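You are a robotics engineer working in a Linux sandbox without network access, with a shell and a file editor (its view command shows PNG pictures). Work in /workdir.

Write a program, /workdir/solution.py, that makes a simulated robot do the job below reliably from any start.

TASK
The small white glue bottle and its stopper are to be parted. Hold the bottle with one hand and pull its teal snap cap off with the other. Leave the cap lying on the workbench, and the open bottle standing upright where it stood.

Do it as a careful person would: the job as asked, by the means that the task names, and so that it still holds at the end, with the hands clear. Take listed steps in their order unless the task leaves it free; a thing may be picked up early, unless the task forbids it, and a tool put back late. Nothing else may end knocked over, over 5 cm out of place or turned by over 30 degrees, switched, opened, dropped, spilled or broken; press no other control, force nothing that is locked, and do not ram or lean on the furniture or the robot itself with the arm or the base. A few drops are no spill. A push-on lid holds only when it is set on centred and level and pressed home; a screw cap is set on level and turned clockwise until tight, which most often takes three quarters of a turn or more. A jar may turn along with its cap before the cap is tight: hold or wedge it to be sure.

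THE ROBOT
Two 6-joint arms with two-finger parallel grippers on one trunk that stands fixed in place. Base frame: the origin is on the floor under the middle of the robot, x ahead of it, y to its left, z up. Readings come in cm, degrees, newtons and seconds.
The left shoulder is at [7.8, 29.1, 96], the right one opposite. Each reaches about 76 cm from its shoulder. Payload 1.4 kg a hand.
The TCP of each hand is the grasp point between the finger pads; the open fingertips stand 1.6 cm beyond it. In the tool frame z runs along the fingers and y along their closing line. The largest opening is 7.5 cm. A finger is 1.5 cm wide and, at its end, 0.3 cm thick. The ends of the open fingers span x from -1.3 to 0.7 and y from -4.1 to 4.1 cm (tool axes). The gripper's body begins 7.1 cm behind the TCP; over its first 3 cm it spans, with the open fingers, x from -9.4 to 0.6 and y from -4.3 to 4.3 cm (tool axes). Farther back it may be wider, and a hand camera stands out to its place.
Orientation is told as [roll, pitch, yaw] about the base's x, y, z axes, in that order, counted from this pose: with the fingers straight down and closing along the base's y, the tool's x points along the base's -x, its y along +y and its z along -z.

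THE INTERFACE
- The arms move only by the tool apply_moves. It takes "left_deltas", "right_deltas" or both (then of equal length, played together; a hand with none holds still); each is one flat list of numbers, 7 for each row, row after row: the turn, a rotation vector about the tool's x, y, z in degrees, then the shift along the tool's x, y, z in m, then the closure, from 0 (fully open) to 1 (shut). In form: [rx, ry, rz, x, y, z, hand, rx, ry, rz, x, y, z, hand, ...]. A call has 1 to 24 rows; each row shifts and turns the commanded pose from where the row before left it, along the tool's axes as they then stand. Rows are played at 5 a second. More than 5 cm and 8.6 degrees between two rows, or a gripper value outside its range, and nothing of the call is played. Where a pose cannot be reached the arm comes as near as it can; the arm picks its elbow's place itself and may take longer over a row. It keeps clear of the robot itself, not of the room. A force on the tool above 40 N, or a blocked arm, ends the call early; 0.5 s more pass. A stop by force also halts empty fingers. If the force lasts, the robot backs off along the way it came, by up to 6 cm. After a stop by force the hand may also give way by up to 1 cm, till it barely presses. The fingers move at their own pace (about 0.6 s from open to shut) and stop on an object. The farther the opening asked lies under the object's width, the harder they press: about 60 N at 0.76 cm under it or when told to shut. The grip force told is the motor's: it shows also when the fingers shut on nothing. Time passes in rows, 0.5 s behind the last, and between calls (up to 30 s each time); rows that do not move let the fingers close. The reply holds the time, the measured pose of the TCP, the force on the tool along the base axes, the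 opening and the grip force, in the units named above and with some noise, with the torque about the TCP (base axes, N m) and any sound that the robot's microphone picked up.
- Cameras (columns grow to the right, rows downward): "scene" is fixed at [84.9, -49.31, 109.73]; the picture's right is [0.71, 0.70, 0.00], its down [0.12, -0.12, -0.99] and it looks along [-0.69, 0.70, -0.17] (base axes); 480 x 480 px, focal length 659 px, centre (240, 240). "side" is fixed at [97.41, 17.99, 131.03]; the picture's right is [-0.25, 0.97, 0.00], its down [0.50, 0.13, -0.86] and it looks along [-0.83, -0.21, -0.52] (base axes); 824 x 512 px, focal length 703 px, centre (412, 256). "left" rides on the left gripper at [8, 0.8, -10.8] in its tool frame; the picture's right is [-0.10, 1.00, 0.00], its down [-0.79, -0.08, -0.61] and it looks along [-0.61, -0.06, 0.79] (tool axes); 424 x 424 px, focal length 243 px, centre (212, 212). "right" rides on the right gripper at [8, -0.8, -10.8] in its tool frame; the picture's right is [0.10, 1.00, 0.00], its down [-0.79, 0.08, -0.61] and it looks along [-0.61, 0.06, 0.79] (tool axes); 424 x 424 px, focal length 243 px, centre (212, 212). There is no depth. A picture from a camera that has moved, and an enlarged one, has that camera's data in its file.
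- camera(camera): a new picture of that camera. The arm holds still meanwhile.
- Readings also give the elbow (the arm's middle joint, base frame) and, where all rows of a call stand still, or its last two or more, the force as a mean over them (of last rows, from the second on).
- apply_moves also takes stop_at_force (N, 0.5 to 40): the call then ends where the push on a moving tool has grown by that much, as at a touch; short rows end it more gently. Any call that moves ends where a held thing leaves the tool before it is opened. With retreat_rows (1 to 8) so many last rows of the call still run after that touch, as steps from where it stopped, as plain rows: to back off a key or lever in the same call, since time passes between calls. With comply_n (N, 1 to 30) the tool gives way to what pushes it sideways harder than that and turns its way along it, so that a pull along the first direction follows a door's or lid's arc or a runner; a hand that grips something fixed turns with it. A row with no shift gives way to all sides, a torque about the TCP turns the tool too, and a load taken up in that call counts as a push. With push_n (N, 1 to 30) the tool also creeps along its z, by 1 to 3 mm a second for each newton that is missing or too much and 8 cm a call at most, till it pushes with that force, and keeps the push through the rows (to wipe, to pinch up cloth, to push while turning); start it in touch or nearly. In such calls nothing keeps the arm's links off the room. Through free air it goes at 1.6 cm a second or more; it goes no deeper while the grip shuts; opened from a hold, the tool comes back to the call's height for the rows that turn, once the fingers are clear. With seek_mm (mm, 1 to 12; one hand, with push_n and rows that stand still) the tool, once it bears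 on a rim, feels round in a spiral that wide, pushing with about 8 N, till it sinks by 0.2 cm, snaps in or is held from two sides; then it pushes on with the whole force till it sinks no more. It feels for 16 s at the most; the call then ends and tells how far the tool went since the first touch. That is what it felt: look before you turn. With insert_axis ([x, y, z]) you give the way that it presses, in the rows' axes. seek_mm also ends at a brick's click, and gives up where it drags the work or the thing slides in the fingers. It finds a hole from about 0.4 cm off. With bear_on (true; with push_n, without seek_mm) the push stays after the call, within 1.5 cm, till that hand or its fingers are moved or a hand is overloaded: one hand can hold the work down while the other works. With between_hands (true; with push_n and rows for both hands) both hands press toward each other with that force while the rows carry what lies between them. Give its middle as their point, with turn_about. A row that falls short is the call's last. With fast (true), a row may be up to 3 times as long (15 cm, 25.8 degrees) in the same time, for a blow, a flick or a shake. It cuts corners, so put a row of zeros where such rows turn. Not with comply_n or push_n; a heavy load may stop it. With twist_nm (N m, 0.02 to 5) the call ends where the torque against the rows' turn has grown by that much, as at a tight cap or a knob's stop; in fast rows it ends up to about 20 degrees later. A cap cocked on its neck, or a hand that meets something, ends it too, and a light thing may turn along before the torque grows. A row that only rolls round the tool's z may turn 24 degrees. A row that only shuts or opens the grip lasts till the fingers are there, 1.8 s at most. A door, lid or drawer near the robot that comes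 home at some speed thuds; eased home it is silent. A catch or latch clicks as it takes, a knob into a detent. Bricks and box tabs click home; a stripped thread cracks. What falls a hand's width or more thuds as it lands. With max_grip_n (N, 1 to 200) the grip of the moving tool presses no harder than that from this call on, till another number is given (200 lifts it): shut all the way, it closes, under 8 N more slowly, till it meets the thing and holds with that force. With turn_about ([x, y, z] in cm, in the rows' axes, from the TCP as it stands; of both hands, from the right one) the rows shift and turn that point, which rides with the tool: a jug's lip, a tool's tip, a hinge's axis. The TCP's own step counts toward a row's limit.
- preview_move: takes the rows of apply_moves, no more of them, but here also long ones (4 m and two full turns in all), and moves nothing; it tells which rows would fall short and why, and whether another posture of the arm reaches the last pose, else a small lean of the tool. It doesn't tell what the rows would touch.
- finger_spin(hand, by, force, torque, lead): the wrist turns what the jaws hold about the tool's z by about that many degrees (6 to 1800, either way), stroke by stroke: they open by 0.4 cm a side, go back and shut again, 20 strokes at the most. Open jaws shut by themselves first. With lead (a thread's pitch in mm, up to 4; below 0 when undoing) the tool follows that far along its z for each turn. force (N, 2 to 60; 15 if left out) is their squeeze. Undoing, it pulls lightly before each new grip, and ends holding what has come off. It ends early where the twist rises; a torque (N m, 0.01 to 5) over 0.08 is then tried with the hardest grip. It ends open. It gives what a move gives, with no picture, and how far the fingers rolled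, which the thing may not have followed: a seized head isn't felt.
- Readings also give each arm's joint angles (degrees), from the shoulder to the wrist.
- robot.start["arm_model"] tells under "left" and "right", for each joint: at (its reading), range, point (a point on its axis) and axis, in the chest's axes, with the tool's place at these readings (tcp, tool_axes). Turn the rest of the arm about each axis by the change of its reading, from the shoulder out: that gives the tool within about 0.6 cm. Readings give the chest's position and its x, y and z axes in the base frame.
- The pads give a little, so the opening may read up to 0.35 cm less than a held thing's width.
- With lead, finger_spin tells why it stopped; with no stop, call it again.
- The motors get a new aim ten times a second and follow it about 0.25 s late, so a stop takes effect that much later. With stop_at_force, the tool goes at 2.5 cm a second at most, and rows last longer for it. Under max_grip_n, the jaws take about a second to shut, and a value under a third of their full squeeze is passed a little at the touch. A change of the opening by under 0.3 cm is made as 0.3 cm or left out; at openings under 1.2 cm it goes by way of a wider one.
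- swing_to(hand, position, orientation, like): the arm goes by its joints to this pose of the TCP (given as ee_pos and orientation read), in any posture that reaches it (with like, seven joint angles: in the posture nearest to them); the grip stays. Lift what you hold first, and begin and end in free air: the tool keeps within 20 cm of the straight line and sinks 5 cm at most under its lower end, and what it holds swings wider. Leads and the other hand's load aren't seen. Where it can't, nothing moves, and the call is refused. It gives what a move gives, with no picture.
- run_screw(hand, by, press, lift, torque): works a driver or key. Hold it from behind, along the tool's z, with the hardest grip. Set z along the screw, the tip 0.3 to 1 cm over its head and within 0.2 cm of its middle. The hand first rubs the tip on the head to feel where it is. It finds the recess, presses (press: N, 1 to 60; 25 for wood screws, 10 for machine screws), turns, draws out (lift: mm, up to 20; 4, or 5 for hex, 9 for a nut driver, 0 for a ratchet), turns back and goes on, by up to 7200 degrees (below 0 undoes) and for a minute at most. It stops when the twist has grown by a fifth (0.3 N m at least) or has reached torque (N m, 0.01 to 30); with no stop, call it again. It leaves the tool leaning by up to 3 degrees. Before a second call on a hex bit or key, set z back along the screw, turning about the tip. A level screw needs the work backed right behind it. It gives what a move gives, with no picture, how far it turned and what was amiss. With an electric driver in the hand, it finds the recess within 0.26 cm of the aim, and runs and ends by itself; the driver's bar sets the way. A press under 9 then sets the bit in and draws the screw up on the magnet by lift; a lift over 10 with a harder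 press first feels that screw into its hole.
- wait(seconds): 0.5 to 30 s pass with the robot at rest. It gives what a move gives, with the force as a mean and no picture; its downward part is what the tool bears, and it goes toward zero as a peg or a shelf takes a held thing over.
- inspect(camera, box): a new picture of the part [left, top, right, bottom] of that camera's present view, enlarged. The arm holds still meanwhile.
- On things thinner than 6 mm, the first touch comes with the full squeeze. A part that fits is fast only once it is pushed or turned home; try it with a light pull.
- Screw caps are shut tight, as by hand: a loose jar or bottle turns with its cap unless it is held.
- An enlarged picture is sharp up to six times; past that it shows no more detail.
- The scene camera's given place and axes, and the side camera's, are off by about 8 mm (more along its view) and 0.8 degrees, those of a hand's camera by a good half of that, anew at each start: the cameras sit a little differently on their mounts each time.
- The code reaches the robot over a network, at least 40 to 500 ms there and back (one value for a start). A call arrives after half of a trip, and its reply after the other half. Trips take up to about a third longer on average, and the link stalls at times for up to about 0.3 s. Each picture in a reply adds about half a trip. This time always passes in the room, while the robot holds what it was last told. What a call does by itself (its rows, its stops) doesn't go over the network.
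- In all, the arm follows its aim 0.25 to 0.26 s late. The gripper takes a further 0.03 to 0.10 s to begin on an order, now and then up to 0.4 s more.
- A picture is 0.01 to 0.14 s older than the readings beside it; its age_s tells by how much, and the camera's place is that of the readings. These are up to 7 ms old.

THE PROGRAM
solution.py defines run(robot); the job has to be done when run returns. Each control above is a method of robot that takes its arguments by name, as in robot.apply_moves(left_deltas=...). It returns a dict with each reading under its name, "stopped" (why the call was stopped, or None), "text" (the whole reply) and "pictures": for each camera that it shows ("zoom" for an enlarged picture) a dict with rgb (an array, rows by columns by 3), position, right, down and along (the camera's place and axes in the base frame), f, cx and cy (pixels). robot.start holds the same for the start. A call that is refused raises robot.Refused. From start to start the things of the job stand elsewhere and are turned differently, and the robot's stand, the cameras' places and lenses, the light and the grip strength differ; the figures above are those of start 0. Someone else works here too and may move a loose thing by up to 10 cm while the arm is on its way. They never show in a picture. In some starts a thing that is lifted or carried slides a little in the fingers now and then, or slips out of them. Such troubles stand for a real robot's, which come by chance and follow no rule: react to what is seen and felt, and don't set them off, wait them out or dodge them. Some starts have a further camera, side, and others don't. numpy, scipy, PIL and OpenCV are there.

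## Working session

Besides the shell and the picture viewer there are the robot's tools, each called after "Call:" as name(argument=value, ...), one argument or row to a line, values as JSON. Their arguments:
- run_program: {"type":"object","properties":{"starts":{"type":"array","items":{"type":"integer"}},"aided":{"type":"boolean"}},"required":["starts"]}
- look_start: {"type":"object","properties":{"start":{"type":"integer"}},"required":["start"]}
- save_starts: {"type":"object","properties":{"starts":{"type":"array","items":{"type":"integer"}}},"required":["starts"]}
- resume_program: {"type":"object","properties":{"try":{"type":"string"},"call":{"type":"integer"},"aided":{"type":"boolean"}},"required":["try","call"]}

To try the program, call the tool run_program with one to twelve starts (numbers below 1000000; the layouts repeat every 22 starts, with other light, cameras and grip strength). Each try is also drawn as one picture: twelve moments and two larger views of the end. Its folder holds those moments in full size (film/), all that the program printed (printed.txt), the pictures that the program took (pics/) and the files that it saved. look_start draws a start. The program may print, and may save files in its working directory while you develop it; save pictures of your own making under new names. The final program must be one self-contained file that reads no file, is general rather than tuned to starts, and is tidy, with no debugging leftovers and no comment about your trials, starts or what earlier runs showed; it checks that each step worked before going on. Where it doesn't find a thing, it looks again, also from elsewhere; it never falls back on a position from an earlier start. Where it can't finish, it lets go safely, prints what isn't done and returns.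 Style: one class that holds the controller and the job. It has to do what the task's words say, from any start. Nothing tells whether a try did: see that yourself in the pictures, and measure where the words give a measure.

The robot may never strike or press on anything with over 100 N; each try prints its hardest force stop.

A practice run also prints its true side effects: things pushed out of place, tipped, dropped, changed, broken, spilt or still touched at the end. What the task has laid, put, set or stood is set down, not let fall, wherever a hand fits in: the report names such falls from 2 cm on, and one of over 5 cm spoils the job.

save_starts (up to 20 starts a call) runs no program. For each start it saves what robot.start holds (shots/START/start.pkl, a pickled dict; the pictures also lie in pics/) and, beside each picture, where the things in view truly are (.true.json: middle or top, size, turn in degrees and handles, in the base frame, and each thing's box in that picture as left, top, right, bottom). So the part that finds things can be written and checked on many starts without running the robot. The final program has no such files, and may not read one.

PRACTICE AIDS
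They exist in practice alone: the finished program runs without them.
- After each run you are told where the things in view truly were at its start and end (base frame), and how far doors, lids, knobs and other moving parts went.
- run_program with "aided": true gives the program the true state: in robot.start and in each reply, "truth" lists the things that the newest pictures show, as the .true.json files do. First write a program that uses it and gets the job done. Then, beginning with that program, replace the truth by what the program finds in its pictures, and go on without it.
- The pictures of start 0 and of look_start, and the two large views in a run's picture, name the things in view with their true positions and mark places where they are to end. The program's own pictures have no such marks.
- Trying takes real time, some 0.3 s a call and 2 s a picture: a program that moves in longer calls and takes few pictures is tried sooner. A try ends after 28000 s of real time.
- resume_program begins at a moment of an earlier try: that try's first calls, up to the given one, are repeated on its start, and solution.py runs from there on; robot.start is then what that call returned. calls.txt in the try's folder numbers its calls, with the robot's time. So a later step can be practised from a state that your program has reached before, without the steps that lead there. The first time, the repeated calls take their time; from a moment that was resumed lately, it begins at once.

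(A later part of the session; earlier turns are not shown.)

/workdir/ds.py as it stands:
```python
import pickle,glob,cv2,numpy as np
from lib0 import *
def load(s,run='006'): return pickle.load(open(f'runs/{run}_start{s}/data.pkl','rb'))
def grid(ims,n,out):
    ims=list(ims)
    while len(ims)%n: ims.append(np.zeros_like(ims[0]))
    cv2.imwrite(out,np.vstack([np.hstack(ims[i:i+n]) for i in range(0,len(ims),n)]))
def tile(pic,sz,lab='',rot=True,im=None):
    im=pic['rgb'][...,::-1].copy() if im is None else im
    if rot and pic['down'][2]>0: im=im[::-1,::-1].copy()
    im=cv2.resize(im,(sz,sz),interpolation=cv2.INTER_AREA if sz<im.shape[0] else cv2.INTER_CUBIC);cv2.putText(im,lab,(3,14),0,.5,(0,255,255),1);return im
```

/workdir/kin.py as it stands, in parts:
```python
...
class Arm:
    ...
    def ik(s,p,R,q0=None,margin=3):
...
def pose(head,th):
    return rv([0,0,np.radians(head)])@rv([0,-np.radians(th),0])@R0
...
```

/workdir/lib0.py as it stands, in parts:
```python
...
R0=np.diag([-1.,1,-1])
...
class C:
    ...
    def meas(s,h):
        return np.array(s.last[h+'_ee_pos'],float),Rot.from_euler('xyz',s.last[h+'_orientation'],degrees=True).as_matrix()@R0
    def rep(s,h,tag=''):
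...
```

View /workdir/pics/a.png

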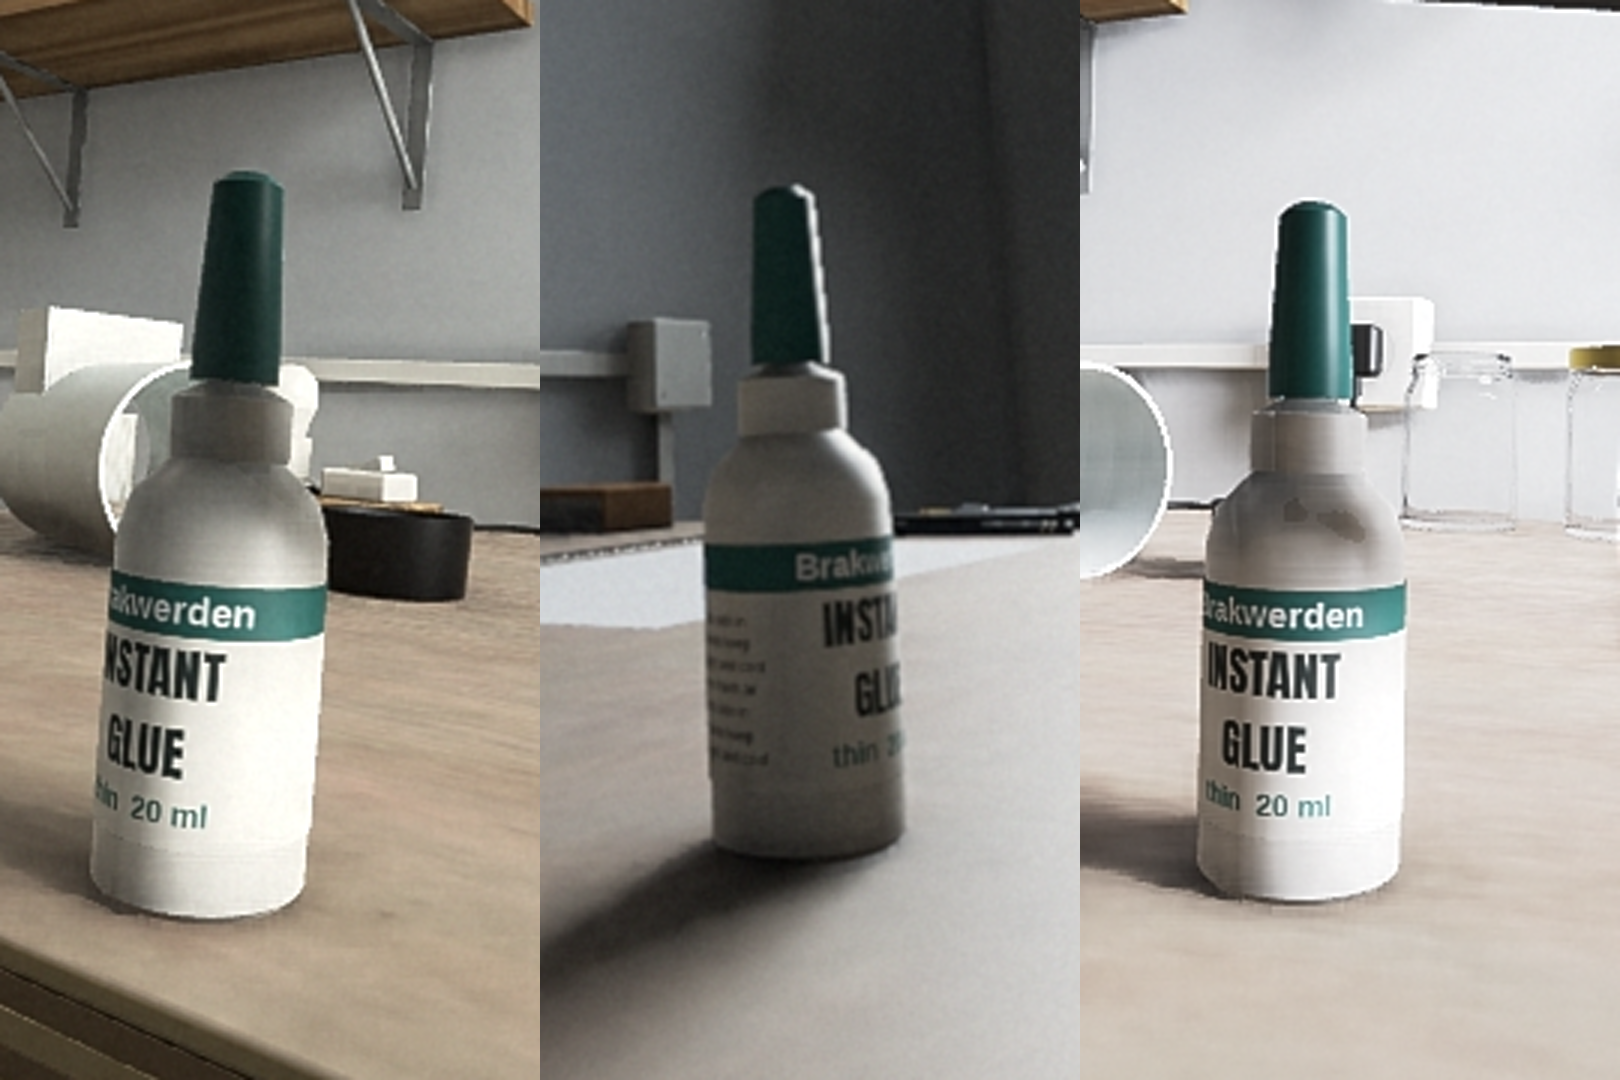

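```bash
cd /workdir && cat > vis.py <<'E'
import numpy as np, cv2
from scipy.spatial.transform import Rotation as Rot
UP=np.array([0.,0,1])
BODY=np.array([(0,1.3),(0.15,1.4),(4.7,1.4),(4.95,1.35),(5.2,1.21),(5.45,.98),(5.6,.78),(6.45,.78),(6.62,.45)])
CAP=np.array([(6.62,.57),(9.22,.46),(9.4,.28)])
BAND=(3.35,4.0)
def unit(v): return v/np.linalg.norm(v,axis=-1,keepdims=True)
def turn(v): return Rot.from_rotvec(v).as_matrix()
def axes(pic): return np.array([pic['right'],pic['down'],pic['along']])
def project(pic,P):
    q=(np.asarray(P)-pic['position'])@axes(pic).T
    return q[...,:2]/np.maximum(q[...,2:],1e-3)*pic['f']+[pic['cx']-.5,pic['cy']-.5]
def ray(pic,uv):
    uv=(np.asarray(uv,float)-[pic['cx']-.5,pic['cy']-.5])/pic['f']
    return unit(np.concatenate([uv,np.ones_like(uv[...,:1])],-1)@axes(pic))
def sample(im,uv):
    u=np.asarray(uv,np.float32);flat=u.reshape(-1,u.shape[-2],2)
    return cv2.remap(im,flat[...,0].copy(),flat[...,1].copy(),cv2.INTER_LINEAR,borderMode=cv2.BORDER_REPLICATE).reshape(u.shape[:-1]+im.shape[2:])
def inside(pic,uv,m=3):
    h,w=pic['rgb'].shape[:2]
    return (uv[...,0]>m)&(uv[...,1]>m)&(uv[...,0]<w-1-m)&(uv[...,1]<h-1-m)
def prepare(pic):
    im=cv2.GaussianBlur(pic['rgb'].astype(np.float32),(0,0),.8)
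    r,g,b=im.transpose(2,0,1)
    pic['teal']=(g-r-np.maximum(0,b-g)-.5*np.maximum(0,r-b))/(g+12)
    pic['soft']=np.sqrt(im+8)
    return pic
def frame(pic,foot,axis):
    c=pic['position']-foot;h=c@axis;e1=c-h*axis;d=np.linalg.norm(e1);e1=e1/d
    return h,d,e1,np.cross(axis,e1)
def outline(pic,foot,axis,capped,above=0):
    """points, outward normals, kind (1 = teal inside)"""
    h,d,e1,e2=frame(pic,foot,axis)
    prof=np.vstack([BODY,CAP+[1e-3,0]]) if capped else BODY
    rad=lambda z:np.interp(z,prof[:,0],prof[:,1],left=0,right=0)
    z=np.r_[np.arange(.3,3.2,.2),3.5,3.62,3.74,3.86,np.arange(4.15,5.5,.15),np.arange(5.75,6.4,.15)]
    if capped: z=np.r_[z,np.arange(6.8,9.15,.13)]
    r=rad(z);s=(rad(z+.01)-rad(z-.01))/.02
    c=(r+s*(h-z))/d;ok=np.abs(c)<.95
    z,r,s,c=z[ok],r[ok],s[ok],c[ok]
    rows=[np.c_[z,r,sg*np.arccos(c),np.ones_like(z),-s,(z>6.62)|((z>BAND[0])&(z<BAND[1]))] for sg in(1,-1)]
    def ring(z,r,up,teal,n,span=1.1,back=False):
        a=np.linspace(-span,span,n)+np.pi*back
        rows.append(np.c_[np.full(n,z),np.full(n,r),a,np.zeros(n),np.full(n,up),np.full(n,teal)])
    ring(BAND[0],1.4,-1,1,13);ring(BAND[1],1.4,1,1,13);ring(.03,1.33,-1,0,11,.9)
    if capped:
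        ring(*CAP[0],-1,1,9,.9)
        top=max((CAP[1],CAP[2]),key=lambda t:t[0]+t[1]*abs(h-9.3)/d)
        ring(*top,1,1,9,.7,h>9.3)
    z,r,a,nr,na,teal=np.vstack(rows).T
    u=np.cos(a)[:,None]*e1+np.sin(a)[:,None]*e2
    P=foot+z[:,None]*axis+r[:,None]*u
    t=np.cross(axis,u);v=unit(P-pic['position'])
    N=np.where(nr[:,None]>0,u+na[:,None]*axis,np.cross(v,t))
    N*=np.where((nr==0)&((N@axis)*na<0),-1,1)[:,None]
    Q=P[:,None]-v[:,None]*np.arange(.15,3,.15)[:,None]-foot
    qz=Q@axis;hid=(np.linalg.norm(Q-qz[...,None]*axis,axis=-1)<rad(qz)-.04).any(1)
    keep=~hid&(z>=above)&inside(pic,project(pic,P))
    return P[keep],unit(N[keep]),teal[keep]>0
def refine(pic,foot,axis,capped,up,lean,above=0):
    mid=5.5 if capped else 3.5
    for reach,all_edges in((.7,0),(.5,0),(.3,0),(.2,0),(.2,1),(.14,1),(.1,1),(.08,1),(.08,1)):
        P,N,teal=outline(pic,foot,axis,capped,above)
        if not all_edges: P,N,teal=P[teal],N[teal],teal[teal]
        if len(P)<15: return None
        uv=project(pic,P);n=project(pic,P+.01*N)-uv;scale=np.linalg.norm(n,axis=1)/.01;n=unit(n)
        px=np.median(scale);w=max(reach*px,2.);t=np.arange(-np.ceil(w)-1.5,np.ceil(w)+1.51,.5)
        line=uv[:,None]+n[:,None]*t[:,None]
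        col=sample(pic['soft'],line);tl=sample(pic['teal'],line)
        g=np.linalg.norm(col[:,4:]-col[:,:-4],axis=-1);drop=tl[:,:-4]-tl[:,4:];t=t[2:-2]
        if not all_edges: g=np.maximum(drop,0)*12
        else: g=np.where(teal[:,None],g*.5+np.maximum(drop,0)*6,g)
        peak=(g[:,1:-1]>=g[:,2:])&(g[:,1:-1]>g[:,:-2])
        k=np.argmax(peak*np.sqrt(g[:,1:-1])*np.exp(-.5*(t[1:-1]/w)**2),1)+1;i=np.arange(len(P))
        a,b,c=g[i,k-1],g[i,k],g[i,k+1]
        res=(t[k]+.25*(a-c)/np.minimum(a-2*b+c,-1e-6)*peak[i,k-1])/scale
        wt=peak[i,k-1]*np.clip(b/1.,0,1)**2
        piv=foot+mid*axis;_,_,e1,e2=frame(pic,foot,axis)
        m=np.cross(P-piv,N);J=np.c_[N,m@e1,m@e2]
        off=np.cross(axis,up);x=np.zeros(5);sig=max(w/px/3,.025)
        for _ in range(5):
            W=wt/(1+((res-J@x)/sig)**2)**2/(2.5*sig)**2
            H=(J*W[:,None]).T@J+np.diag([.02,.02,.02,lean**-2,lean**-2])
            x=np.linalg.solve(H,(J*W[:,None]).T@res+np.r_[0,0,0,off@e1,off@e2]/lean**2)
        axis=turn(x[3]*e1+x[4]*e2)@axis;foot=piv+x[:3]-mid*axis
    good=(np.abs(res-J@x)<max(.05,1/px))&(wt>.25)
    return dict(foot=foot,axis=axis,teal=good[teal].mean() if teal.any() else 0,rest=good[~teal].mean() if (~teal).any() else 0,n=len(P),cov=np.linalg.inv(H),rms=np.sqrt(np.mean((res-J@x)[good]**2)) if good.any() else 1)
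def colours(pic,foot,axis):
    h,d,e1,e2=frame(pic,foot,axis);out=[]
    for zs,r in(((7.1,7.6,8.1,8.6),.5),((3.45,3.9),1.4),((4.3,4.6,4.9),1.38)):
        P=np.array([[foot+z*axis+r*(np.cos(a)*e1+np.sin(a)*e2) for a in np.linspace(-.9,.9,7)] for z in zs]).reshape(-1,3)
        uv=project(pic,P);ok=inside(pic,uv,1)
        out.append(np.percentile(sample(pic['teal'],uv[None])[0][ok],60) if ok.any() else np.nan)
    return out
def guesses(pic,capped,up):
    seen=[]
    for level in(.13,.22,.33):
        n,lab,st,_=cv2.connectedComponentsWithStats((pic['teal']>level).astype(np.uint8))
        for i in np.argsort(-st[1:,4])[:12]+1:
            if st[i,4]<14: break
            v,u=np.nonzero(lab==i);r=ray(pic,np.c_[u,v]);c=unit(r.mean(0))
            side=unit(np.cross(up,c));top=np.cross(c,side);el=abs(c@up);flat=np.sqrt(1-el**2)
            pad=1/pic['f']
            tall=np.ptp(np.percentile(r@top,[1,99]))+pad;wide=np.ptp(np.percentile(r@side,[1,99]))+pad
            if capped and 1.1<tall/wide<5: foot=pic['position']+c*(2.72*flat+.9*el)/tall-7.95*up
            elif 1.5<wide/tall<7: foot=pic['position']+c*2.75/wide-3.68*up+1.1*(up*(c@up)-c)*0+1.1*(unit(c-up*(c@up))-c*flat)
            else: continue
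            dist=np.linalg.norm(foot-pic['position'])
            if all(np.linalg.norm(foot-f)>.04*dist for f in seen): seen.append(foot)
    return seen
def find(pic,capped=True,up=UP,lean=.08,above=0,ok=lambda f:True,extra=()):
    prepare(pic);best=None
    for g in list(extra)+guesses(pic,capped,up):
        if not ok(g): continue
        f=refine(pic,g,up,capped,up,lean,above)
        if f is None or not ok(f['foot']) or f['axis']@up<.95: continue
        f['col']=colours(pic,f['foot'],f['axis'])
        f['score']=f['teal']+.5*f['rest']
        if capped and not f['col'][0]>.12: continue
        if best is None or f['score']>best['score']: best=f
    return best
def draw(pic,f,capped=True,above=0,k=2):
    im=cv2.resize(pic['rgb'][...,::-1].copy(),None,fx=k,fy=k,interpolation=cv2.INTER_CUBIC)
    if f is not None:
        P,N,t=outline(pic,f['foot'],f['axis'],capped,above)
        for u,tt in zip((project(pic,P)+.5)*k-.5,t): cv2.circle(im,tuple(map(int,np.round(u*8))),8,(0,0,255) if tt else (255,0,0),-1,cv2.LINE_AA,3)
    return im
E
cat > t1.py <<'E'
from ds import *
import vis,time
ims=[];out=[]
for s in range(12):
  print('start',s)
  for d in load(s):
    if d['tag'].endswith('z') and d['tag']!='calz':
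        pic=d['pic'];fixed=d['cam'] in('scene','side')
        f=vis.find(pic,lean=.015 if fixed else .08,ok=lambda p:np.linalg.norm(p-d['b'])<25)
        if f is None: print(d['tag'],d['cam'],None);continue
        out.append((s,d['tag'],d['cam'],f,d['b'],d['read'],{k:v for k,v in pic.items() if k not in('rgb','teal','soft')}))
        if s in(0,3,10,11) or f['teal']<.75: print(' ',d['tag'],d['cam'],f['foot']+5*f['axis']-d['b']-[0,0,5],np.degrees(f['axis'][:2]),'%.2f %.2f %.3f'%(f['teal'],f['rest'],f['rms']),np.array(f['col']))
        if s in(4,10,7) and d['tag'] in('sz','A0z','A3z','B1z'): ims.append(tile(pic,800,f"{s}{d['tag']}",im=vis.draw(pic,f))[60:740,240:560])
grid(ims[:10],5,'pics/a.png');pickle.dump(out,open('fits.pkl','wb'))
E
time python3 t1.py
```

```text
start 0
  sz scene [-2.64  1.9  -1.44] [0.35 0.19] 0.64 0.84 0.017 [0.54 0.47 0.02]
  sz side [-0.02 -0.1   0.43] [0.1 0.5] 0.84 0.85 0.021 [ 0.37  0.21 -0.07]
  A0z right [-0.11  0.72  0.71] [0.25 0.72] 0.93 0.80 0.023 [ 0.41  0.39 -0.02]
  A1z right [-0.11  0.42  0.7 ] [0.23 0.51] 0.88 0.72 0.023 [ 0.41  0.38 -0.02]
  A2z right [-0.29  0.51  0.62] [0.61 0.47] 0.79 0.67 0.021 [ 0.39  0.38 -0.02]
  A3z right [-0.3   0.51  0.61] [-0.    0.69] 0.97 0.72 0.021 [ 0.31  0.37 -0.04]
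  A4z right [-0.59 -0.05  0.6 ] [3.17 2.13] 0.88 0.88 0.024 [ 0.42  0.38 -0.01]
  B0z left [ 0.76 -1.09  1.85] [-1.49 -1.98] 0.76 0.71 0.023 [ 0.32  0.29 -0.04]
  B1z left [ 0.57 -1.28  1.74] [-1.54 -1.61] 0.72 0.78 0.023 [ 0.32  0.3  -0.03]
start 1
  sz scene [ 0.81 -0.58 -0.81] [ 0.11 -0.09] 0.73 0.79 0.024 [ 0.52  0.15 -0.02]
  B1z right [-0.24  1.39  1.32] [ 0.77 -1.14] 0.73 0.68 0.023 [0.47 0.41 0.01]
start 2
  sz scene [-0.66  1.32 -0.54] [-0.28 -0.36] 0.70 0.87 0.024 [ 0.5   0.35 -0.03]
start 3
  sz scene [ 0.53 -0.77  0.54] [0.24 0.17] 0.69 0.62 0.025 [ 0.48  0.34 -0.05]
  sz side [1.3  1.15 1.52] [0.21 0.42] 0.82 0.86 0.020 [ 0.33  0.05 -0.11]
  A0z right [0.13 0.33 2.08] [ 1.83 -0.97] 0.69 0.80 0.019 [ 0.36  0.26 -0.08]
  A1z right [-0.04  0.13  1.78] [ 2.25 -0.84] 0.78 0.91 0.021 [ 0.34  0.25 -0.08]
  A2z right [-0.08  0.06  1.52] [ 1.49 -1.  ] 0.73 0.84 0.023 [ 0.33  0.26 -0.08]
  A3z right [0.04 0.03 1.38] [ 0.13 -1.43] 0.92 0.83 0.024 [ 0.31  0.29 -0.22]
  A4z right [-0.18  0.34  2.66] [-0.52 -1.53] 0.70 0.71 0.021 [ 0.36  0.27 -0.  ]
  B0z left [ 0.7  -1.45  0.64] [-2.11 -2.91] 0.96 0.83 0.023 [ 0.35  0.36 -0.07]
  B1z left [ 0.9  -1.21  0.65] [-1.98 -2.89] 0.97 0.84 0.022 [ 0.35  0.36 -0.08]
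start 4
  sz scene [0.4  0.7  0.89] [ 0.11 -0.16] 0.70 0.94 0.022 [ 0.4  -0.08 -0.08]
  A0z right [0.17 0.68 1.44] [1.11 3.72] 0.73 0.88 0.023 [ 0.43  0.34 -0.  ]
  A1z right [0.3  0.85 1.28] [-1.46  2.79] 0.72 0.72 0.020 [ 0.45  0.35 -0.  ]
  A2z right [0.21 0.8  1.13] [-1.31  2.68] 0.68 0.78 0.022 [ 0.47  0.35 -0.  ]
  A3z right [0.24 0.77 1.04] [-1.36  2.66] 0.73 0.84 0.023 [ 0.42  0.35 -0.1 ]
  A4z right [ 0.33 -0.22  1.86] [-1.26  2.49] 0.67 0.74 0.018 [ 0.44  0.35 -0.  ]
  B0z left [ 0.41 -1.18  1.06] [-1.63 -2.39] 0.74 0.71 0.017 [ 0.37  0.3  -0.08]
start 5
  sz scene [ 0.16 -0.41  0.34] [ 0.14 -0.03] 0.72 0.92 0.022 [0.54 0.1  0.05]
start 6
  sz scene [ 1.46 -0.65  0.02] [-0.74 -0.3 ] 0.71 0.98 0.021 [0.55 0.2  0.02]
start 7
  A4z right [1.28 0.86 1.53] [ 0.58 -1.11] 0.72 0.67 0.023 [ 0.39  0.3  -0.01]
start 8
  B0z right [-0.75  0.39  2.37] [ 1.32 -2.19] 0.67 0.64 0.018 [ 0.5   0.43 -0.  ]
  B1z right [-0.94  0.17  2.11] [ 2.77 -0.5 ] 0.69 0.75 0.019 [ 0.49  0.4  -0.01]
start 9
  sz scene [0.46 0.82 0.05] [-0.18  0.01] 0.73 0.87 0.016 [ 0.3   0.33 -0.18]
start 10
  sz scene [-0.3  -1.51  0.67] [ 0.44 -0.18] 0.87 0.55 0.020 [ 0.28  0.23 -0.21]
  sz side [ 0.82 -1.48  0.67] [ 0.48 -0.13] 0.83 0.91 0.018 [ 0.5   0.21 -0.02]
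  A0z right [-0.11  0.38  1.74] [0.91 0.92] 0.66 0.94 0.021 [ 0.45  0.27 -0.01]
  A1z right [-0.19  0.38  1.46] [0.91 1.08] 0.69 0.90 0.022 [ 0.45  0.3  -0.03]
  A2z right [-0.24  0.36  1.26] [0.12 0.86] 0.68 0.81 0.022 [ 0.43  0.26 -0.03]
  A3z right [-0.08  0.5   1.14] [-1.57  0.31] 0.99 0.77 0.022 [ 0.36  0.27 -0.25]
  A4z right [-0.44 -0.17  1.98] [1.07 0.97] 0.81 0.90 0.025 [ 0.42  0.28 -0.02]
  B0z left [ 0.49 -0.59  0.2 ] [ 1.18 -1.42] 0.83 0.74 0.020 [ 0.34  0.24 -0.25]
  B1z left [ 0.36 -0.68  0.23] [ 1.25 -1.34] 0.97 0.74 0.021 [ 0.33  0.22 -0.28]
start 11
  sz scene [-1.48  0.25 -1.55] [0.36 0.17] 0.71 0.50 0.018 [ 0.5   0.34 -0.  ]
  sz side [-0.55  0.55  1.12] [ 0.51 -0.05] 0.81 0.71 0.022 [ 0.32  0.24 -0.11]
  A0z right [0.94 0.98 0.5 ] [-0.45  2.47] 0.96 0.70 0.026 [ 0.41  0.31 -0.  ]
  A1z right [0.87 1.08 0.47] [0.08 3.08] 0.73 0.58 0.015 [ 0.4   0.32 -0.  ]
  A2z right [0.8  1.01 0.45] [0.12 3.22] 0.90 0.70 0.023 [ 0.39  0.3  -0.  ]
  A3z right [0.79 0.99 0.44] [-0.2   3.01] 0.93 0.58 0.019 [ 0.35  0.34 -0.08]
  A4z right [ 0.68 -0.06  0.93] [2.44 3.54] 0.91 0.82 0.023 [ 0.42  0.32 -0.  ]
  B0z left [-0.43 -1.88  2.94] [-3.16 -1.66] 0.76 0.84 0.022 [ 0.33  0.33 -0.13]
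  B1z left [-0.65 -1.98  2.76] [-3.29 -0.69] 0.90 0.88 0.022 [ 0.33  0.32 -0.15]
real	0m3.782s
user	0m4.011s
sys	0m0.116s
```

View /workdir/pics/a.png

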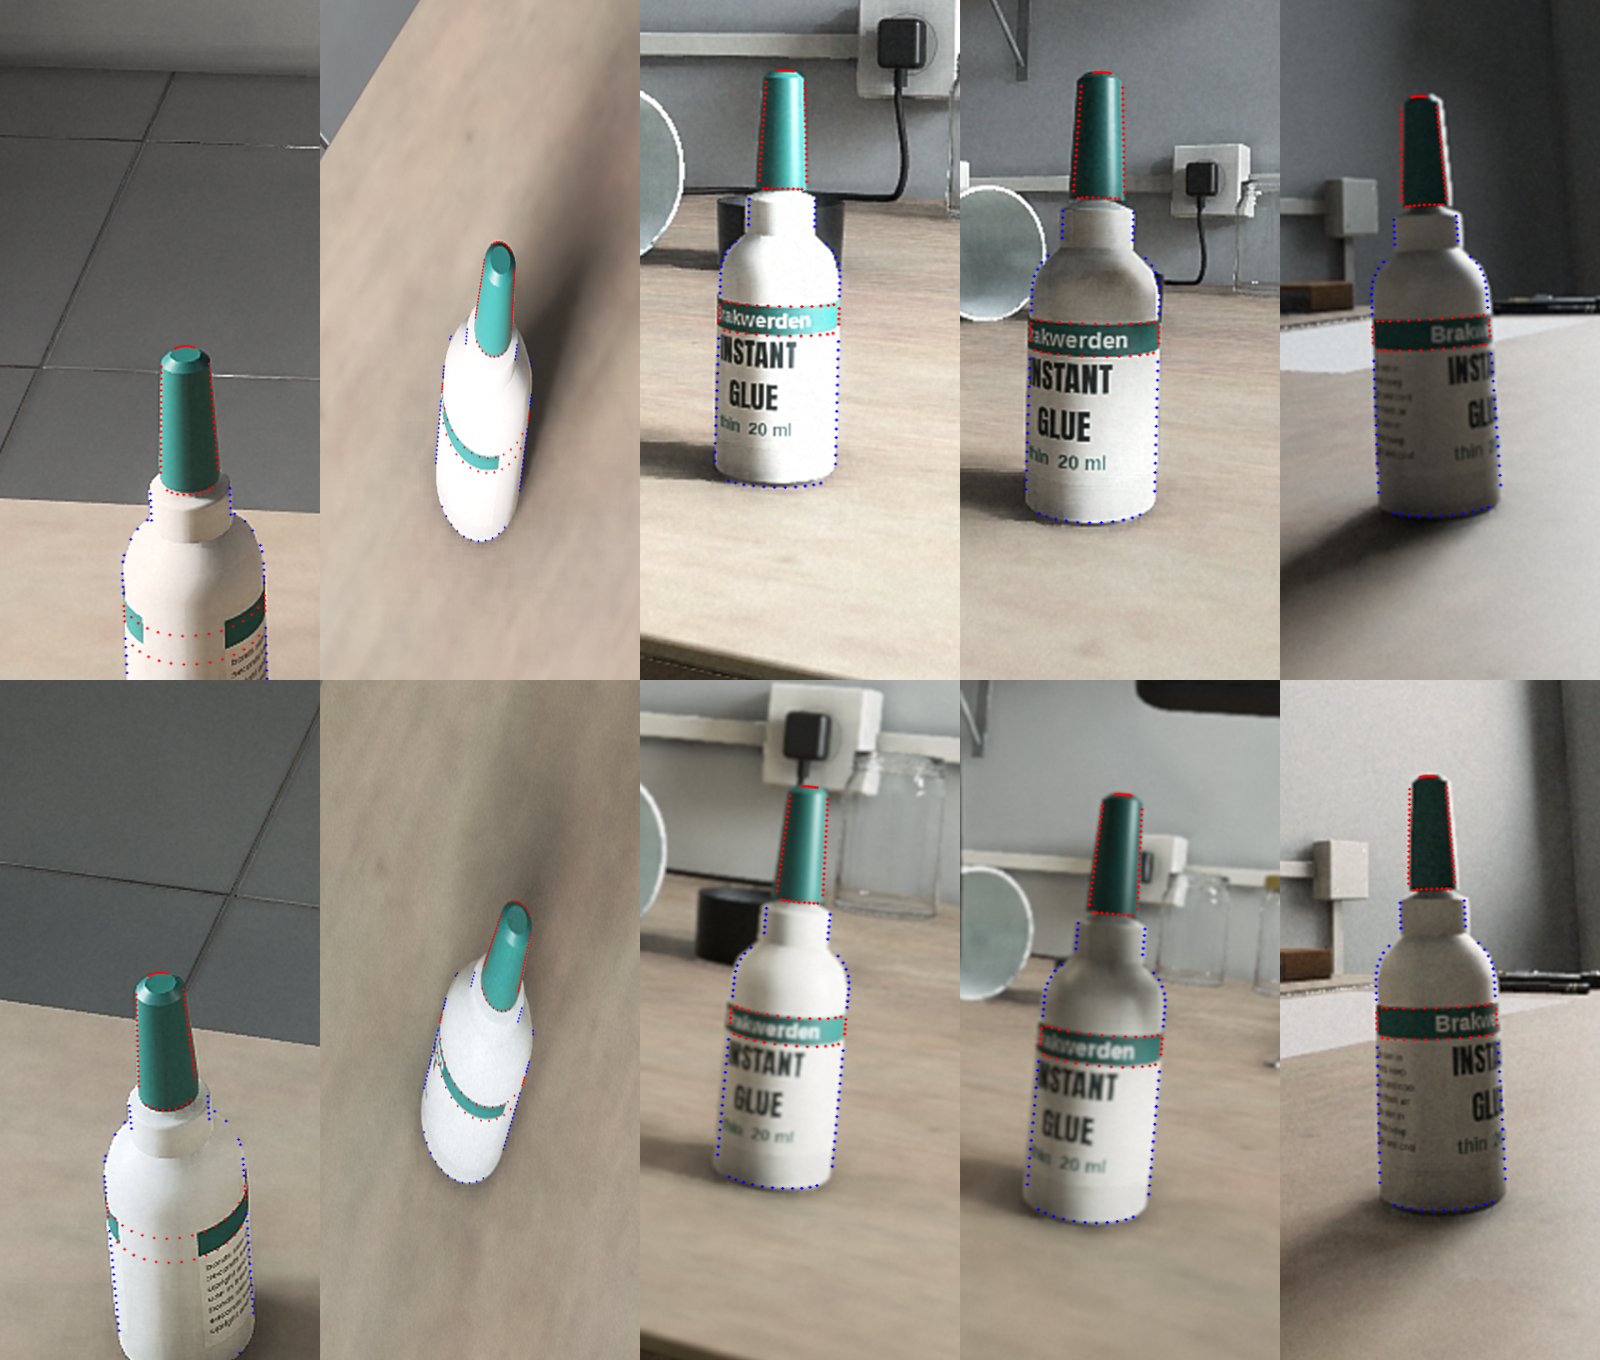

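```bash
cd /workdir && cat > t2.py <<'E'
from ds import *
import vis,collections
from vis import *
acc=collections.defaultdict(list)
for s in range(12):
  for d in load(s):
    if d['tag'].endswith('z') and d['tag']!='calz' and d['cam']!='side':
        pic=d['pic'];fixed=d['cam'] in('scene','side')
        f=vis.find(pic,lean=.015 if fixed else .08,ok=lambda p:np.linalg.norm(p-d['b'])<25)
        P,N,teal=outline(pic,f['foot'],f['axis'],True)
        uv=project(pic,P);n=project(pic,P+.01*N)-uv;scale=np.linalg.norm(n,axis=1)/.01;n=unit(n)
        t=np.arange(-5,5.01,.25)*np.median(scale)/25;col=sample(pic['soft'],uv[:,None]+n[:,None]*t[:,None])
        g=np.linalg.norm(col[:,4:]-col[:,:-4],axis=-1);k=g.argmax(1);res=t[2:-2][k]/scale
        z=(P-f['foot'])@f['axis']
        for zz,nn,r,gg in zip(z,N@f['axis'],res,g.max(1)):
            if gg>.8: acc[(abs(nn)>.75,round(float(zz),2))].append(r)
print(' '.join('%s%.2f:%+.3f'%('R' if k[0] else '',k[1],np.median(acc[k])) for k in sorted(acc)))
E
python3 t2.py; python3 - <<'E'
from ds import *
ims=[]
for s in(0,7,10):
  for d in load(s):
    if d['tag']=='calz':
        ims.append(tile(d['pic'],424,f"{s} {d['cam']}",rot=False))
grid(ims,3,'pics/a.png')
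E
```

```text
0.03:+0.000 0.30:-0.010 0.50:-0.019 0.70:-0.010 0.90:+0.010 1.10:+0.010 1.30:+0.019 1.50:+0.010 1.70:+0.010 1.90:+0.010 2.10:+0.010 2.30:+0.020 2.50:+0.020 2.70:+0.010 2.90:+0.010 3.10:+0.010 3.35:-0.031 3.50:+0.020 3.62:+0.010 3.74:+0.010 3.86:+0.020 4.00:+0.010 4.15:+0.010 4.30:+0.010 4.45:+0.010 4.60:+0.000 4.75:-0.020 4.90:-0.040 5.05:-0.010 5.20:-0.030 5.35:-0.040 5.75:+0.030 5.90:+0.030 6.05:+0.031 6.20:+0.031 6.35:+0.030 6.62:+0.010 6.80:+0.010 6.93:+0.020 7.06:+0.020 7.19:+0.020 7.32:+0.011 7.45:+0.010 7.58:+0.011 7.71:+0.010 7.84:+0.010 7.97:+0.010 8.10:+0.010 8.23:+0.000 8.36:+0.000 8.49:+0.000 8.62:+0.000 8.75:+0.000 8.88:+0.000 9.01:+0.000 9.14:+0.000 9.40:+0.000 R0.03:+0.009 R3.35:-0.018 R4.00:+0.000 R6.62:+0.030 R9.40:+0.000
```

View /workdir/pics/a.png

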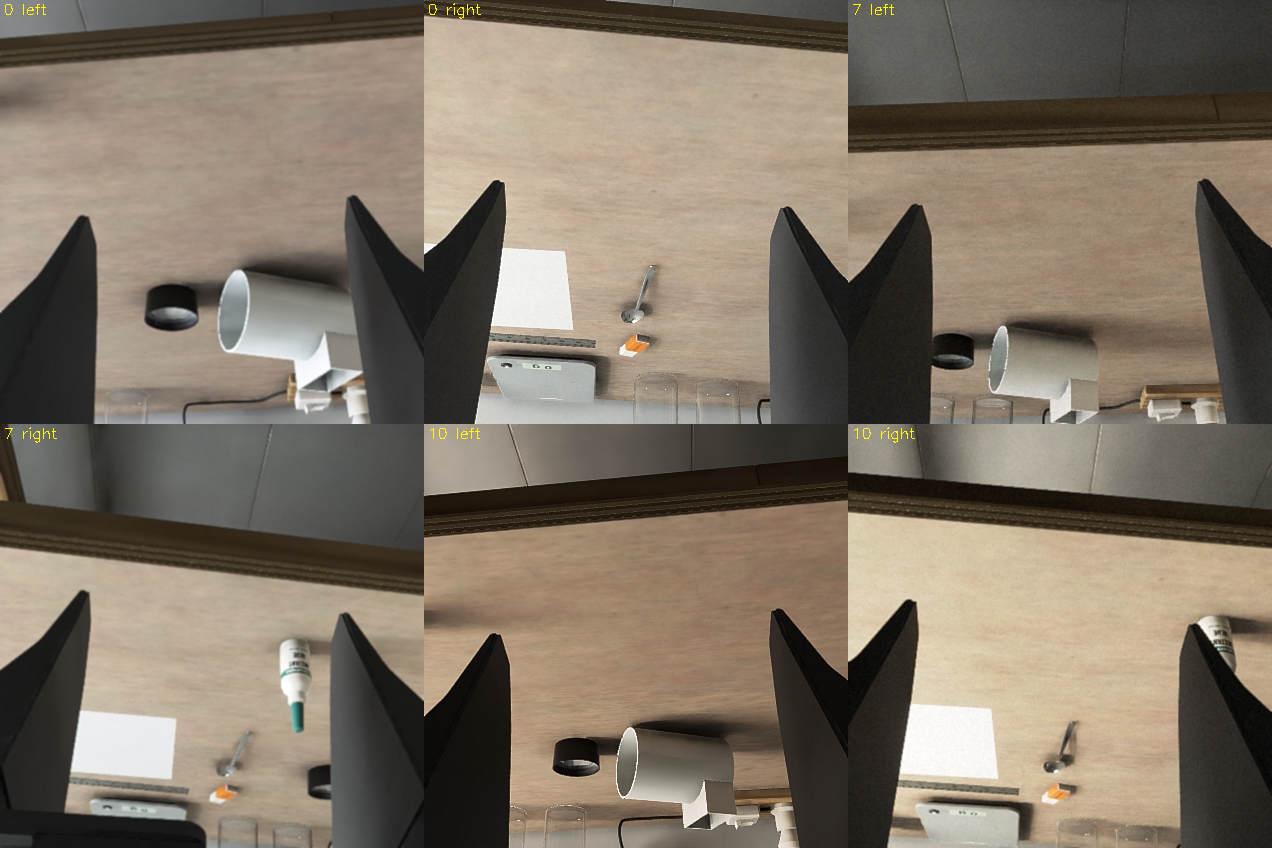

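```bash
cd /workdir && python3 - <<'E'
import re
s=open('vis.py').read()
s=s.replace("BODY=np.array([(0,1.3),(0.15,1.4),(4.7,1.4),(4.95,1.35),(5.2,1.21),(5.45,.98),(5.6,.78),(6.45,.78),(6.62,.45)])","BODY=np.array([(0,1.3),(0.15,1.4),(4.6,1.4),(4.95,1.32),(5.2,1.18),(5.45,.94),(5.6,.8),(6.45,.8),(6.6,.45)])")
s=s.replace("CAP=np.array([(6.62,.57),(9.22,.46),(9.4,.28)])","CAP=np.array([(6.6,.59),(9.22,.455),(9.4,.28)])").replace("BAND=(3.35,4.0)","BAND=(3.37,4.0)")
s+='''
def find_tip(pic,P,sg):
    """sg: which way the finger's outer side runs in the picture"""
    grey=cv2.GaussianBlur(pic['rgb'].astype(np.float32).mean(2),(0,0),.7)
    px=pic['f']/np.linalg.norm(P-pic['position']);u0=project(pic,P)
    n=int(.9*px);y,x=np.mgrid[-n:n+1,-n:n+1]/px
    dark=(y>0)&(x*sg>-.12-.1*y)&(x*sg<.12+.5*y)
    k=np.where(dark,-1/dark.sum(),1/(~dark).sum()).astype(np.float32)
    resp=cv2.filter2D(np.log(grey+15),-1,k)
    v,u=np.mgrid[:grey.shape[0],:grey.shape[1]]
    resp[np.hypot(u-u0[0],v-u0[1])>1.3*px]=-9
    v,u=np.unravel_index(resp.argmax(),resp.shape)
    t=np.arange(-.6,.6,.01)*px
    patch=sample(grey,np.stack(np.meshgrid(u+t,v+t),-1))
    level=(np.median(patch[:30])+patch[95:,50:70].mean())/2
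    n,lab=cv2.connectedComponents((patch<level).astype(np.uint8))
    if lab[100,60]==0: return None
    y,x=np.nonzero(lab==lab[100,60]);top=y<np.percentile(y,.5)+25
    if y.min()<5 or np.ptp(x[top])>60: return None
    return np.array([u+t[0]+x[top].mean()*.01*px,v+t[0]+y[top].mean()*.01*px]),resp.max()
def find_edge(pic,foot,up):
    """front edge of the plane through foot: distance from the foot and heading of the inward normal"""
    lev=Rot.align_vectors([up],[UP])[0].as_matrix()
    grey=np.log(cv2.GaussianBlur(pic['rgb'].astype(np.float32)[...,1:].mean(2),(0,0),.7)+10)
    best=None
    a=np.arange(-26,-.9,.1);b=np.arange(-16,16.1,.5)
    for ang in np.radians(np.arange(-20,20.1,.5)):
        n=lev@[np.cos(ang),np.sin(ang),0];t=np.cross(up,n)
        uv=project(pic,foot+a[:,None,None]*n+b[:,None]*t);g=sample(grey,uv);ok=inside(pic,uv)
        ok=ok[8:]&ok[:-8]
        step=np.clip(g[8:]-g[:-8],-.1,1.)*ok
        fine=np.clip(g[5:-3]-g[3:-5],-.1,1.)*ok
        sc=(step+fine).sum(1)/np.maximum(ok.sum(1),20)
        i=sc.argmax()
        if best is None or sc[i]>best[0]: best=(sc[i],-a[i+4],np.degrees(ang),n,t)
    return best
'''
open('vis.py','w').write(s)
E
cat > t3.py <<'E'
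from ds import *
import vis
from vis import *
res={'left':[],'right':[]};ims=[]
for s in range(12):
  D=load(s);line=f'{s} '
  for d in D:
    if d['tag']=='calz':
        h=d['cam'];pic=d['pic'];p=np.array(d['read'][h+'_ee_pos']);R=Rot.from_euler('xyz',d['read'][h+'_orientation'],degrees=True).as_matrix()@R0
        T=[p+R@[.55,sg*3.9,1.4] for sg in(-1,1)]
        f=[find_tip(pic,t,sg) for t,sg in zip(T,(-1,1))]
        if any(x is None for x in f): print(s,h,'none');continue
        A=np.vstack([np.eye(3)-np.outer(r,r) for r in [ray(pic,x[0]) for x in f]])
        b=np.concatenate([A[3*i:3*i+3]@(T[i]-pic['position']) for i in range(2)])
        x,rs,*_=np.linalg.lstsq(A,b,rcond=None);res[h].append(R.T@x);line+=f' {h} {R.T@x} {np.sqrt(rs[0]):.2f} {min(f[0][1],f[1][1]):.2f}'
  print(line)
for h in res: print(h,np.mean(res[h],0),np.std(res[h],0))
for s in range(12):
  D=load(s);line=f'{s} '
  for i,d in enumerate(D):
    if d['tag'] in('cal','A0','A1','A3'):
        z=D[i+1]['pic'] if d['tag']!='cal' else d['pic']
        f=vis.find(z,ok=lambda p:np.linalg.norm(p-d['b'])<25)
        if f is None: line+=' | none';continue
        e=find_edge(d['pic'],f['foot'],f['axis'] if d['tag']!='cal' else UP);line+=' | %s %.2f d=%.1f a=%.1f'%(d['tag'],*e[:3])
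        if d['tag']=='A0':
            im=d['pic']['rgb'][...,::-1].copy()
            for k in range(-15,16,2): cv2.circle(im,tuple(map(int,project(d['pic'],f['foot']-e[1]*e[3]+k*e[4]))),2,(0,0,255),-1)
            ims.append(tile(d['pic'],280,str(s),im=im))
  print(line)
grid(ims,6,'pics/a.png')
E
time python3 t3.py
```

```text
0  left [ 0.62 -0.05 -0.24] 0.06 1.06 right [-0.23 -0.15  0.4 ] 0.04 1.10
1  left [-0.09  0.04  0.55] 0.03 1.08 right [-0.07 -0.3  -0.61] 0.01 1.10
2 left none
2  right [-0.25  0.04  1.23] 0.03 1.09
3 right none
3  left [ 0.35 -0.07 -0.64] 0.02 1.17
4  left [ 0.58 -0.23 -0.41] 0.03 1.10 right [ 0.06 -0.06  0.11] 0.01 1.19
5 right none
5  left [ 0.68 -0.1  -0.35] 0.04 1.14
6  left [-0.17  0.08  0.64] 0.04 1.17 right [-0.26 -0.59  0.17] 0.04 1.17
7  left [-0.19 -0.09  0.35] 0.01 1.11 right [ 0.13 -0.06 -1.14] 0.01 1.09
8  left [ 0.56 -0.19 -0.77] 0.02 1.25 right [ 0.24 -0.11  0.35] 0.02 1.19
9  left [0.44 0.29 0.75] 0.00 1.25 right [ 0.61 -0.17 -0.43] 0.04 1.37
10  left [0.05 0.07 0.24] 0.01 1.28 right [-0.18  0.28  0.09] 0.01 1.33
11  left [0.56 0.48 0.09] 0.00 1.51 right [ 0.26 -0.36 -0.35] 0.02 1.52
left [0.31 0.02 0.02] [0.32 0.2  0.5 ]
right [ 0.03 -0.15 -0.02] [0.27 0.22 0.62]
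0  | cal 1.29 d=4.1 a=-1.5 | cal 1.53 d=2.9 a=0.5 | A0 1.15 d=3.3 a=-2.5 | A1 1.25 d=3.3 a=-2.0 | A3 1.39 d=3.1 a=-1.0
1  | cal 1.46 d=3.8 a=-1.0 | cal 1.38 d=4.0 a=-4.0 | A0 1.26 d=4.4 a=1.0 | A1 1.33 d=4.4 a=0.5 | A3 1.77 d=4.1 a=0.5
2  | none | cal 1.50 d=8.8 a=0.5 | A0 1.43 d=9.9 a=1.0 | A1 1.57 d=9.9 a=1.0 | A3 0.60 d=9.2 a=3.0
3  | cal 1.56 d=9.9 a=-4.0 | cal 1.45 d=9.8 a=-2.5 | A0 1.41 d=10.7 a=-3.5 | A1 1.53 d=10.4 a=-3.0 | A3 0.81 d=9.3 a=-0.5
4  | cal 1.63 d=9.3 a=-3.5 | none | A0 1.54 d=10.3 a=-2.5 | A1 1.64 d=9.7 a=0.0 | A3 0.74 d=9.3 a=-3.5
5  | cal 1.50 d=11.5 a=-3.0 | cal 1.52 d=9.4 a=3.0 | A0 1.48 d=9.6 a=0.5 | A1 1.53 d=9.9 a=1.0 | A3 0.65 d=9.4 a=0.5
6  | cal 1.40 d=4.3 a=3.0 | cal 1.36 d=2.5 a=3.0 | A0 1.14 d=2.9 a=-3.0 | A1 1.22 d=2.8 a=-2.5 | A3 1.43 d=2.6 a=-1.0
7  | cal 1.38 d=9.9 a=-5.0 | cal 1.15 d=9.8 a=-2.0 | A0 1.34 d=9.8 a=-2.0 | A1 1.43 d=9.8 a=-2.0 | A3 0.82 d=9.3 a=0.5
8  | cal 1.64 d=2.9 a=-1.0 | cal 1.67 d=2.9 a=-6.0 | A0 1.30 d=3.4 a=1.0 | A1 1.35 d=3.5 a=0.5 | A3 1.69 d=3.2 a=1.0
9  | cal 1.49 d=11.8 a=2.0 | cal 1.39 d=9.1 a=2.5 | A0 1.62 d=10.0 a=1.5 | A1 1.80 d=10.1 a=3.5 | A3 0.58 d=9.0 a=3.5
10  | cal 1.52 d=11.7 a=-0.5 | none | A0 1.47 d=10.2 a=-2.5 | A1 1.58 d=9.9 a=-3.0 | A3 0.44 d=9.2 a=-4.5
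11  | cal 1.64 d=10.4 a=-2.0 | cal 1.65 d=9.4 a=4.5 | A0 1.51 d=9.7 a=1.0 | A1 1.58 d=10.3 a=-2.5 | A3 0.77 d=9.4 a=0.5
real	0m6.325s
user	0m6.422s
sys	0m0.157s
```

View /workdir/pics/a.png

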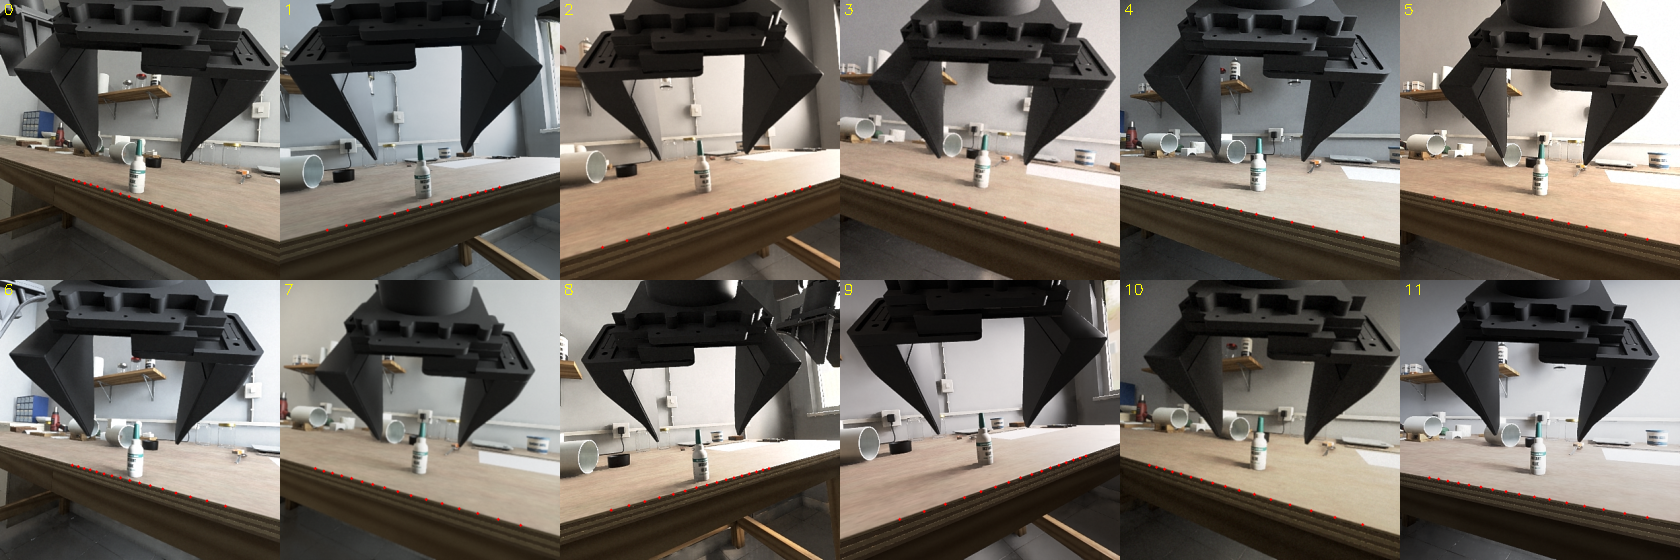

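```bash
cd /workdir && cat > t4.py <<'E'
from kin import *
import json
np.set_printoptions(precision=0,suppress=True)
d=pickle.load(open('shots/0/start.pkl','rb'))
arm={h:Arm(d['arm_model'][h]) for h in('left','right')};S={'left':1,'right':-1}
def spare(h,p,R):
    base=np.array([6,30*S[h],96]);w=p+R@[-4.4,0,-16.6];o=(w-base)*[1,1,0];o/=np.linalg.norm(o);n=np.cross([0,0,1],o)
    l=R[:,2]-(R[:,2]@n)*n;l/=np.linalg.norm(l);return 51.3-np.linalg.norm(w-7.4*l-base-2*o)
def chk(h,f,hd,th,z,back):
    p=np.array([f[0],f[1],78+z+1.2])-back*np.array([np.cos(np.radians(hd)),np.sin(np.radians(hd)),0]);R=pose(hd,th+2)
    q,e=arm[h].ik(p,R,[25,40,100,-20,90,0],0);return '%s sp%.1f%s'%(q[1:],spare(h,p,R),'!' if e>.1 else '')
for f in((55.8,0),(55.8,5),(56.3,-17),(61.3,-17.9),(66.3,-9.6),(66.3,3),(66.3,0)):
    near='left' if f[1]>0 else 'right';far='right' if f[1]>0 else 'left'
    print(f,'hold',chk(far,f,-40*S[far],90,2.2,.5),chk(far,f,-40*S[far],90,4,7),'pull',chk(near,f,-65*S[near],70,8,.5),chk(near,f,-65*S[near],70,14,.5))
E
python3 t4.py
```

```text
(55.8, 0) hold [ 61. 113. -86.  77.   0.] sp17.6 [ 53. 131. -88.  75.   1.] sp24.2! pull [ 43.  99. -28.  48. -17.] sp13.4 [ 36.  96. -17.  48. -17.] sp12.3
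(55.8, 5) hold [ 63. 105. -81.  83.   0.] sp15.2 [ 55. 125. -88.  82.   0.] sp21.9! pull [ 40. 104. -27.  43. -20.] sp14.7 [ 33. 100. -16.  43. -20.] sp13.6
(56.3, -17) hold [ 73.  79. -64.  94.  -0.] sp7.6 [ 61. 103. -76.  95.  -0.] sp14.4 pull [ 38. 104. -14.  30. -34.] sp14.8 [ 31.  99.  -2.  30. -34.] sp13.5
(61.3, -17.9) hold [ 82.  58. -52.  91.  -0.] sp3.5 [ 67.  89. -67.  91.  -0.] sp10.2 pull [ 47.  86.  -4.  29. -36.] sp9.7 [ 42.  82.   6.  29. -36.] sp8.5
(66.3, -9.6) hold [ 80.  63. -55.  81.   0.] sp4.3 [ 66.  91. -69.  80.   0.] sp11.0 pull [ 59.  66.  -4.  36. -26.] sp5.0 [ 54.  61.   6.  36. -26.] sp4.0
(66.3, 3) hold [ 74.  77. -63.  75.   1.] sp7.3 [ 62. 101. -75.  73.   1.] sp13.8 pull [ 62.  62.  -6.  42. -21.] sp4.1 [ 57.  57.   4.  42. -21.] sp3.2
(66.3, 0) hold [ 72.  82. -66.  72.   1.] sp8.5 [ 61. 104. -77.  69.   1.] sp14.9 pull [ 64.  57.  -6.  45. -19.] sp3.4 [ 60.  52.   4.  45. -19.] sp2.5
```

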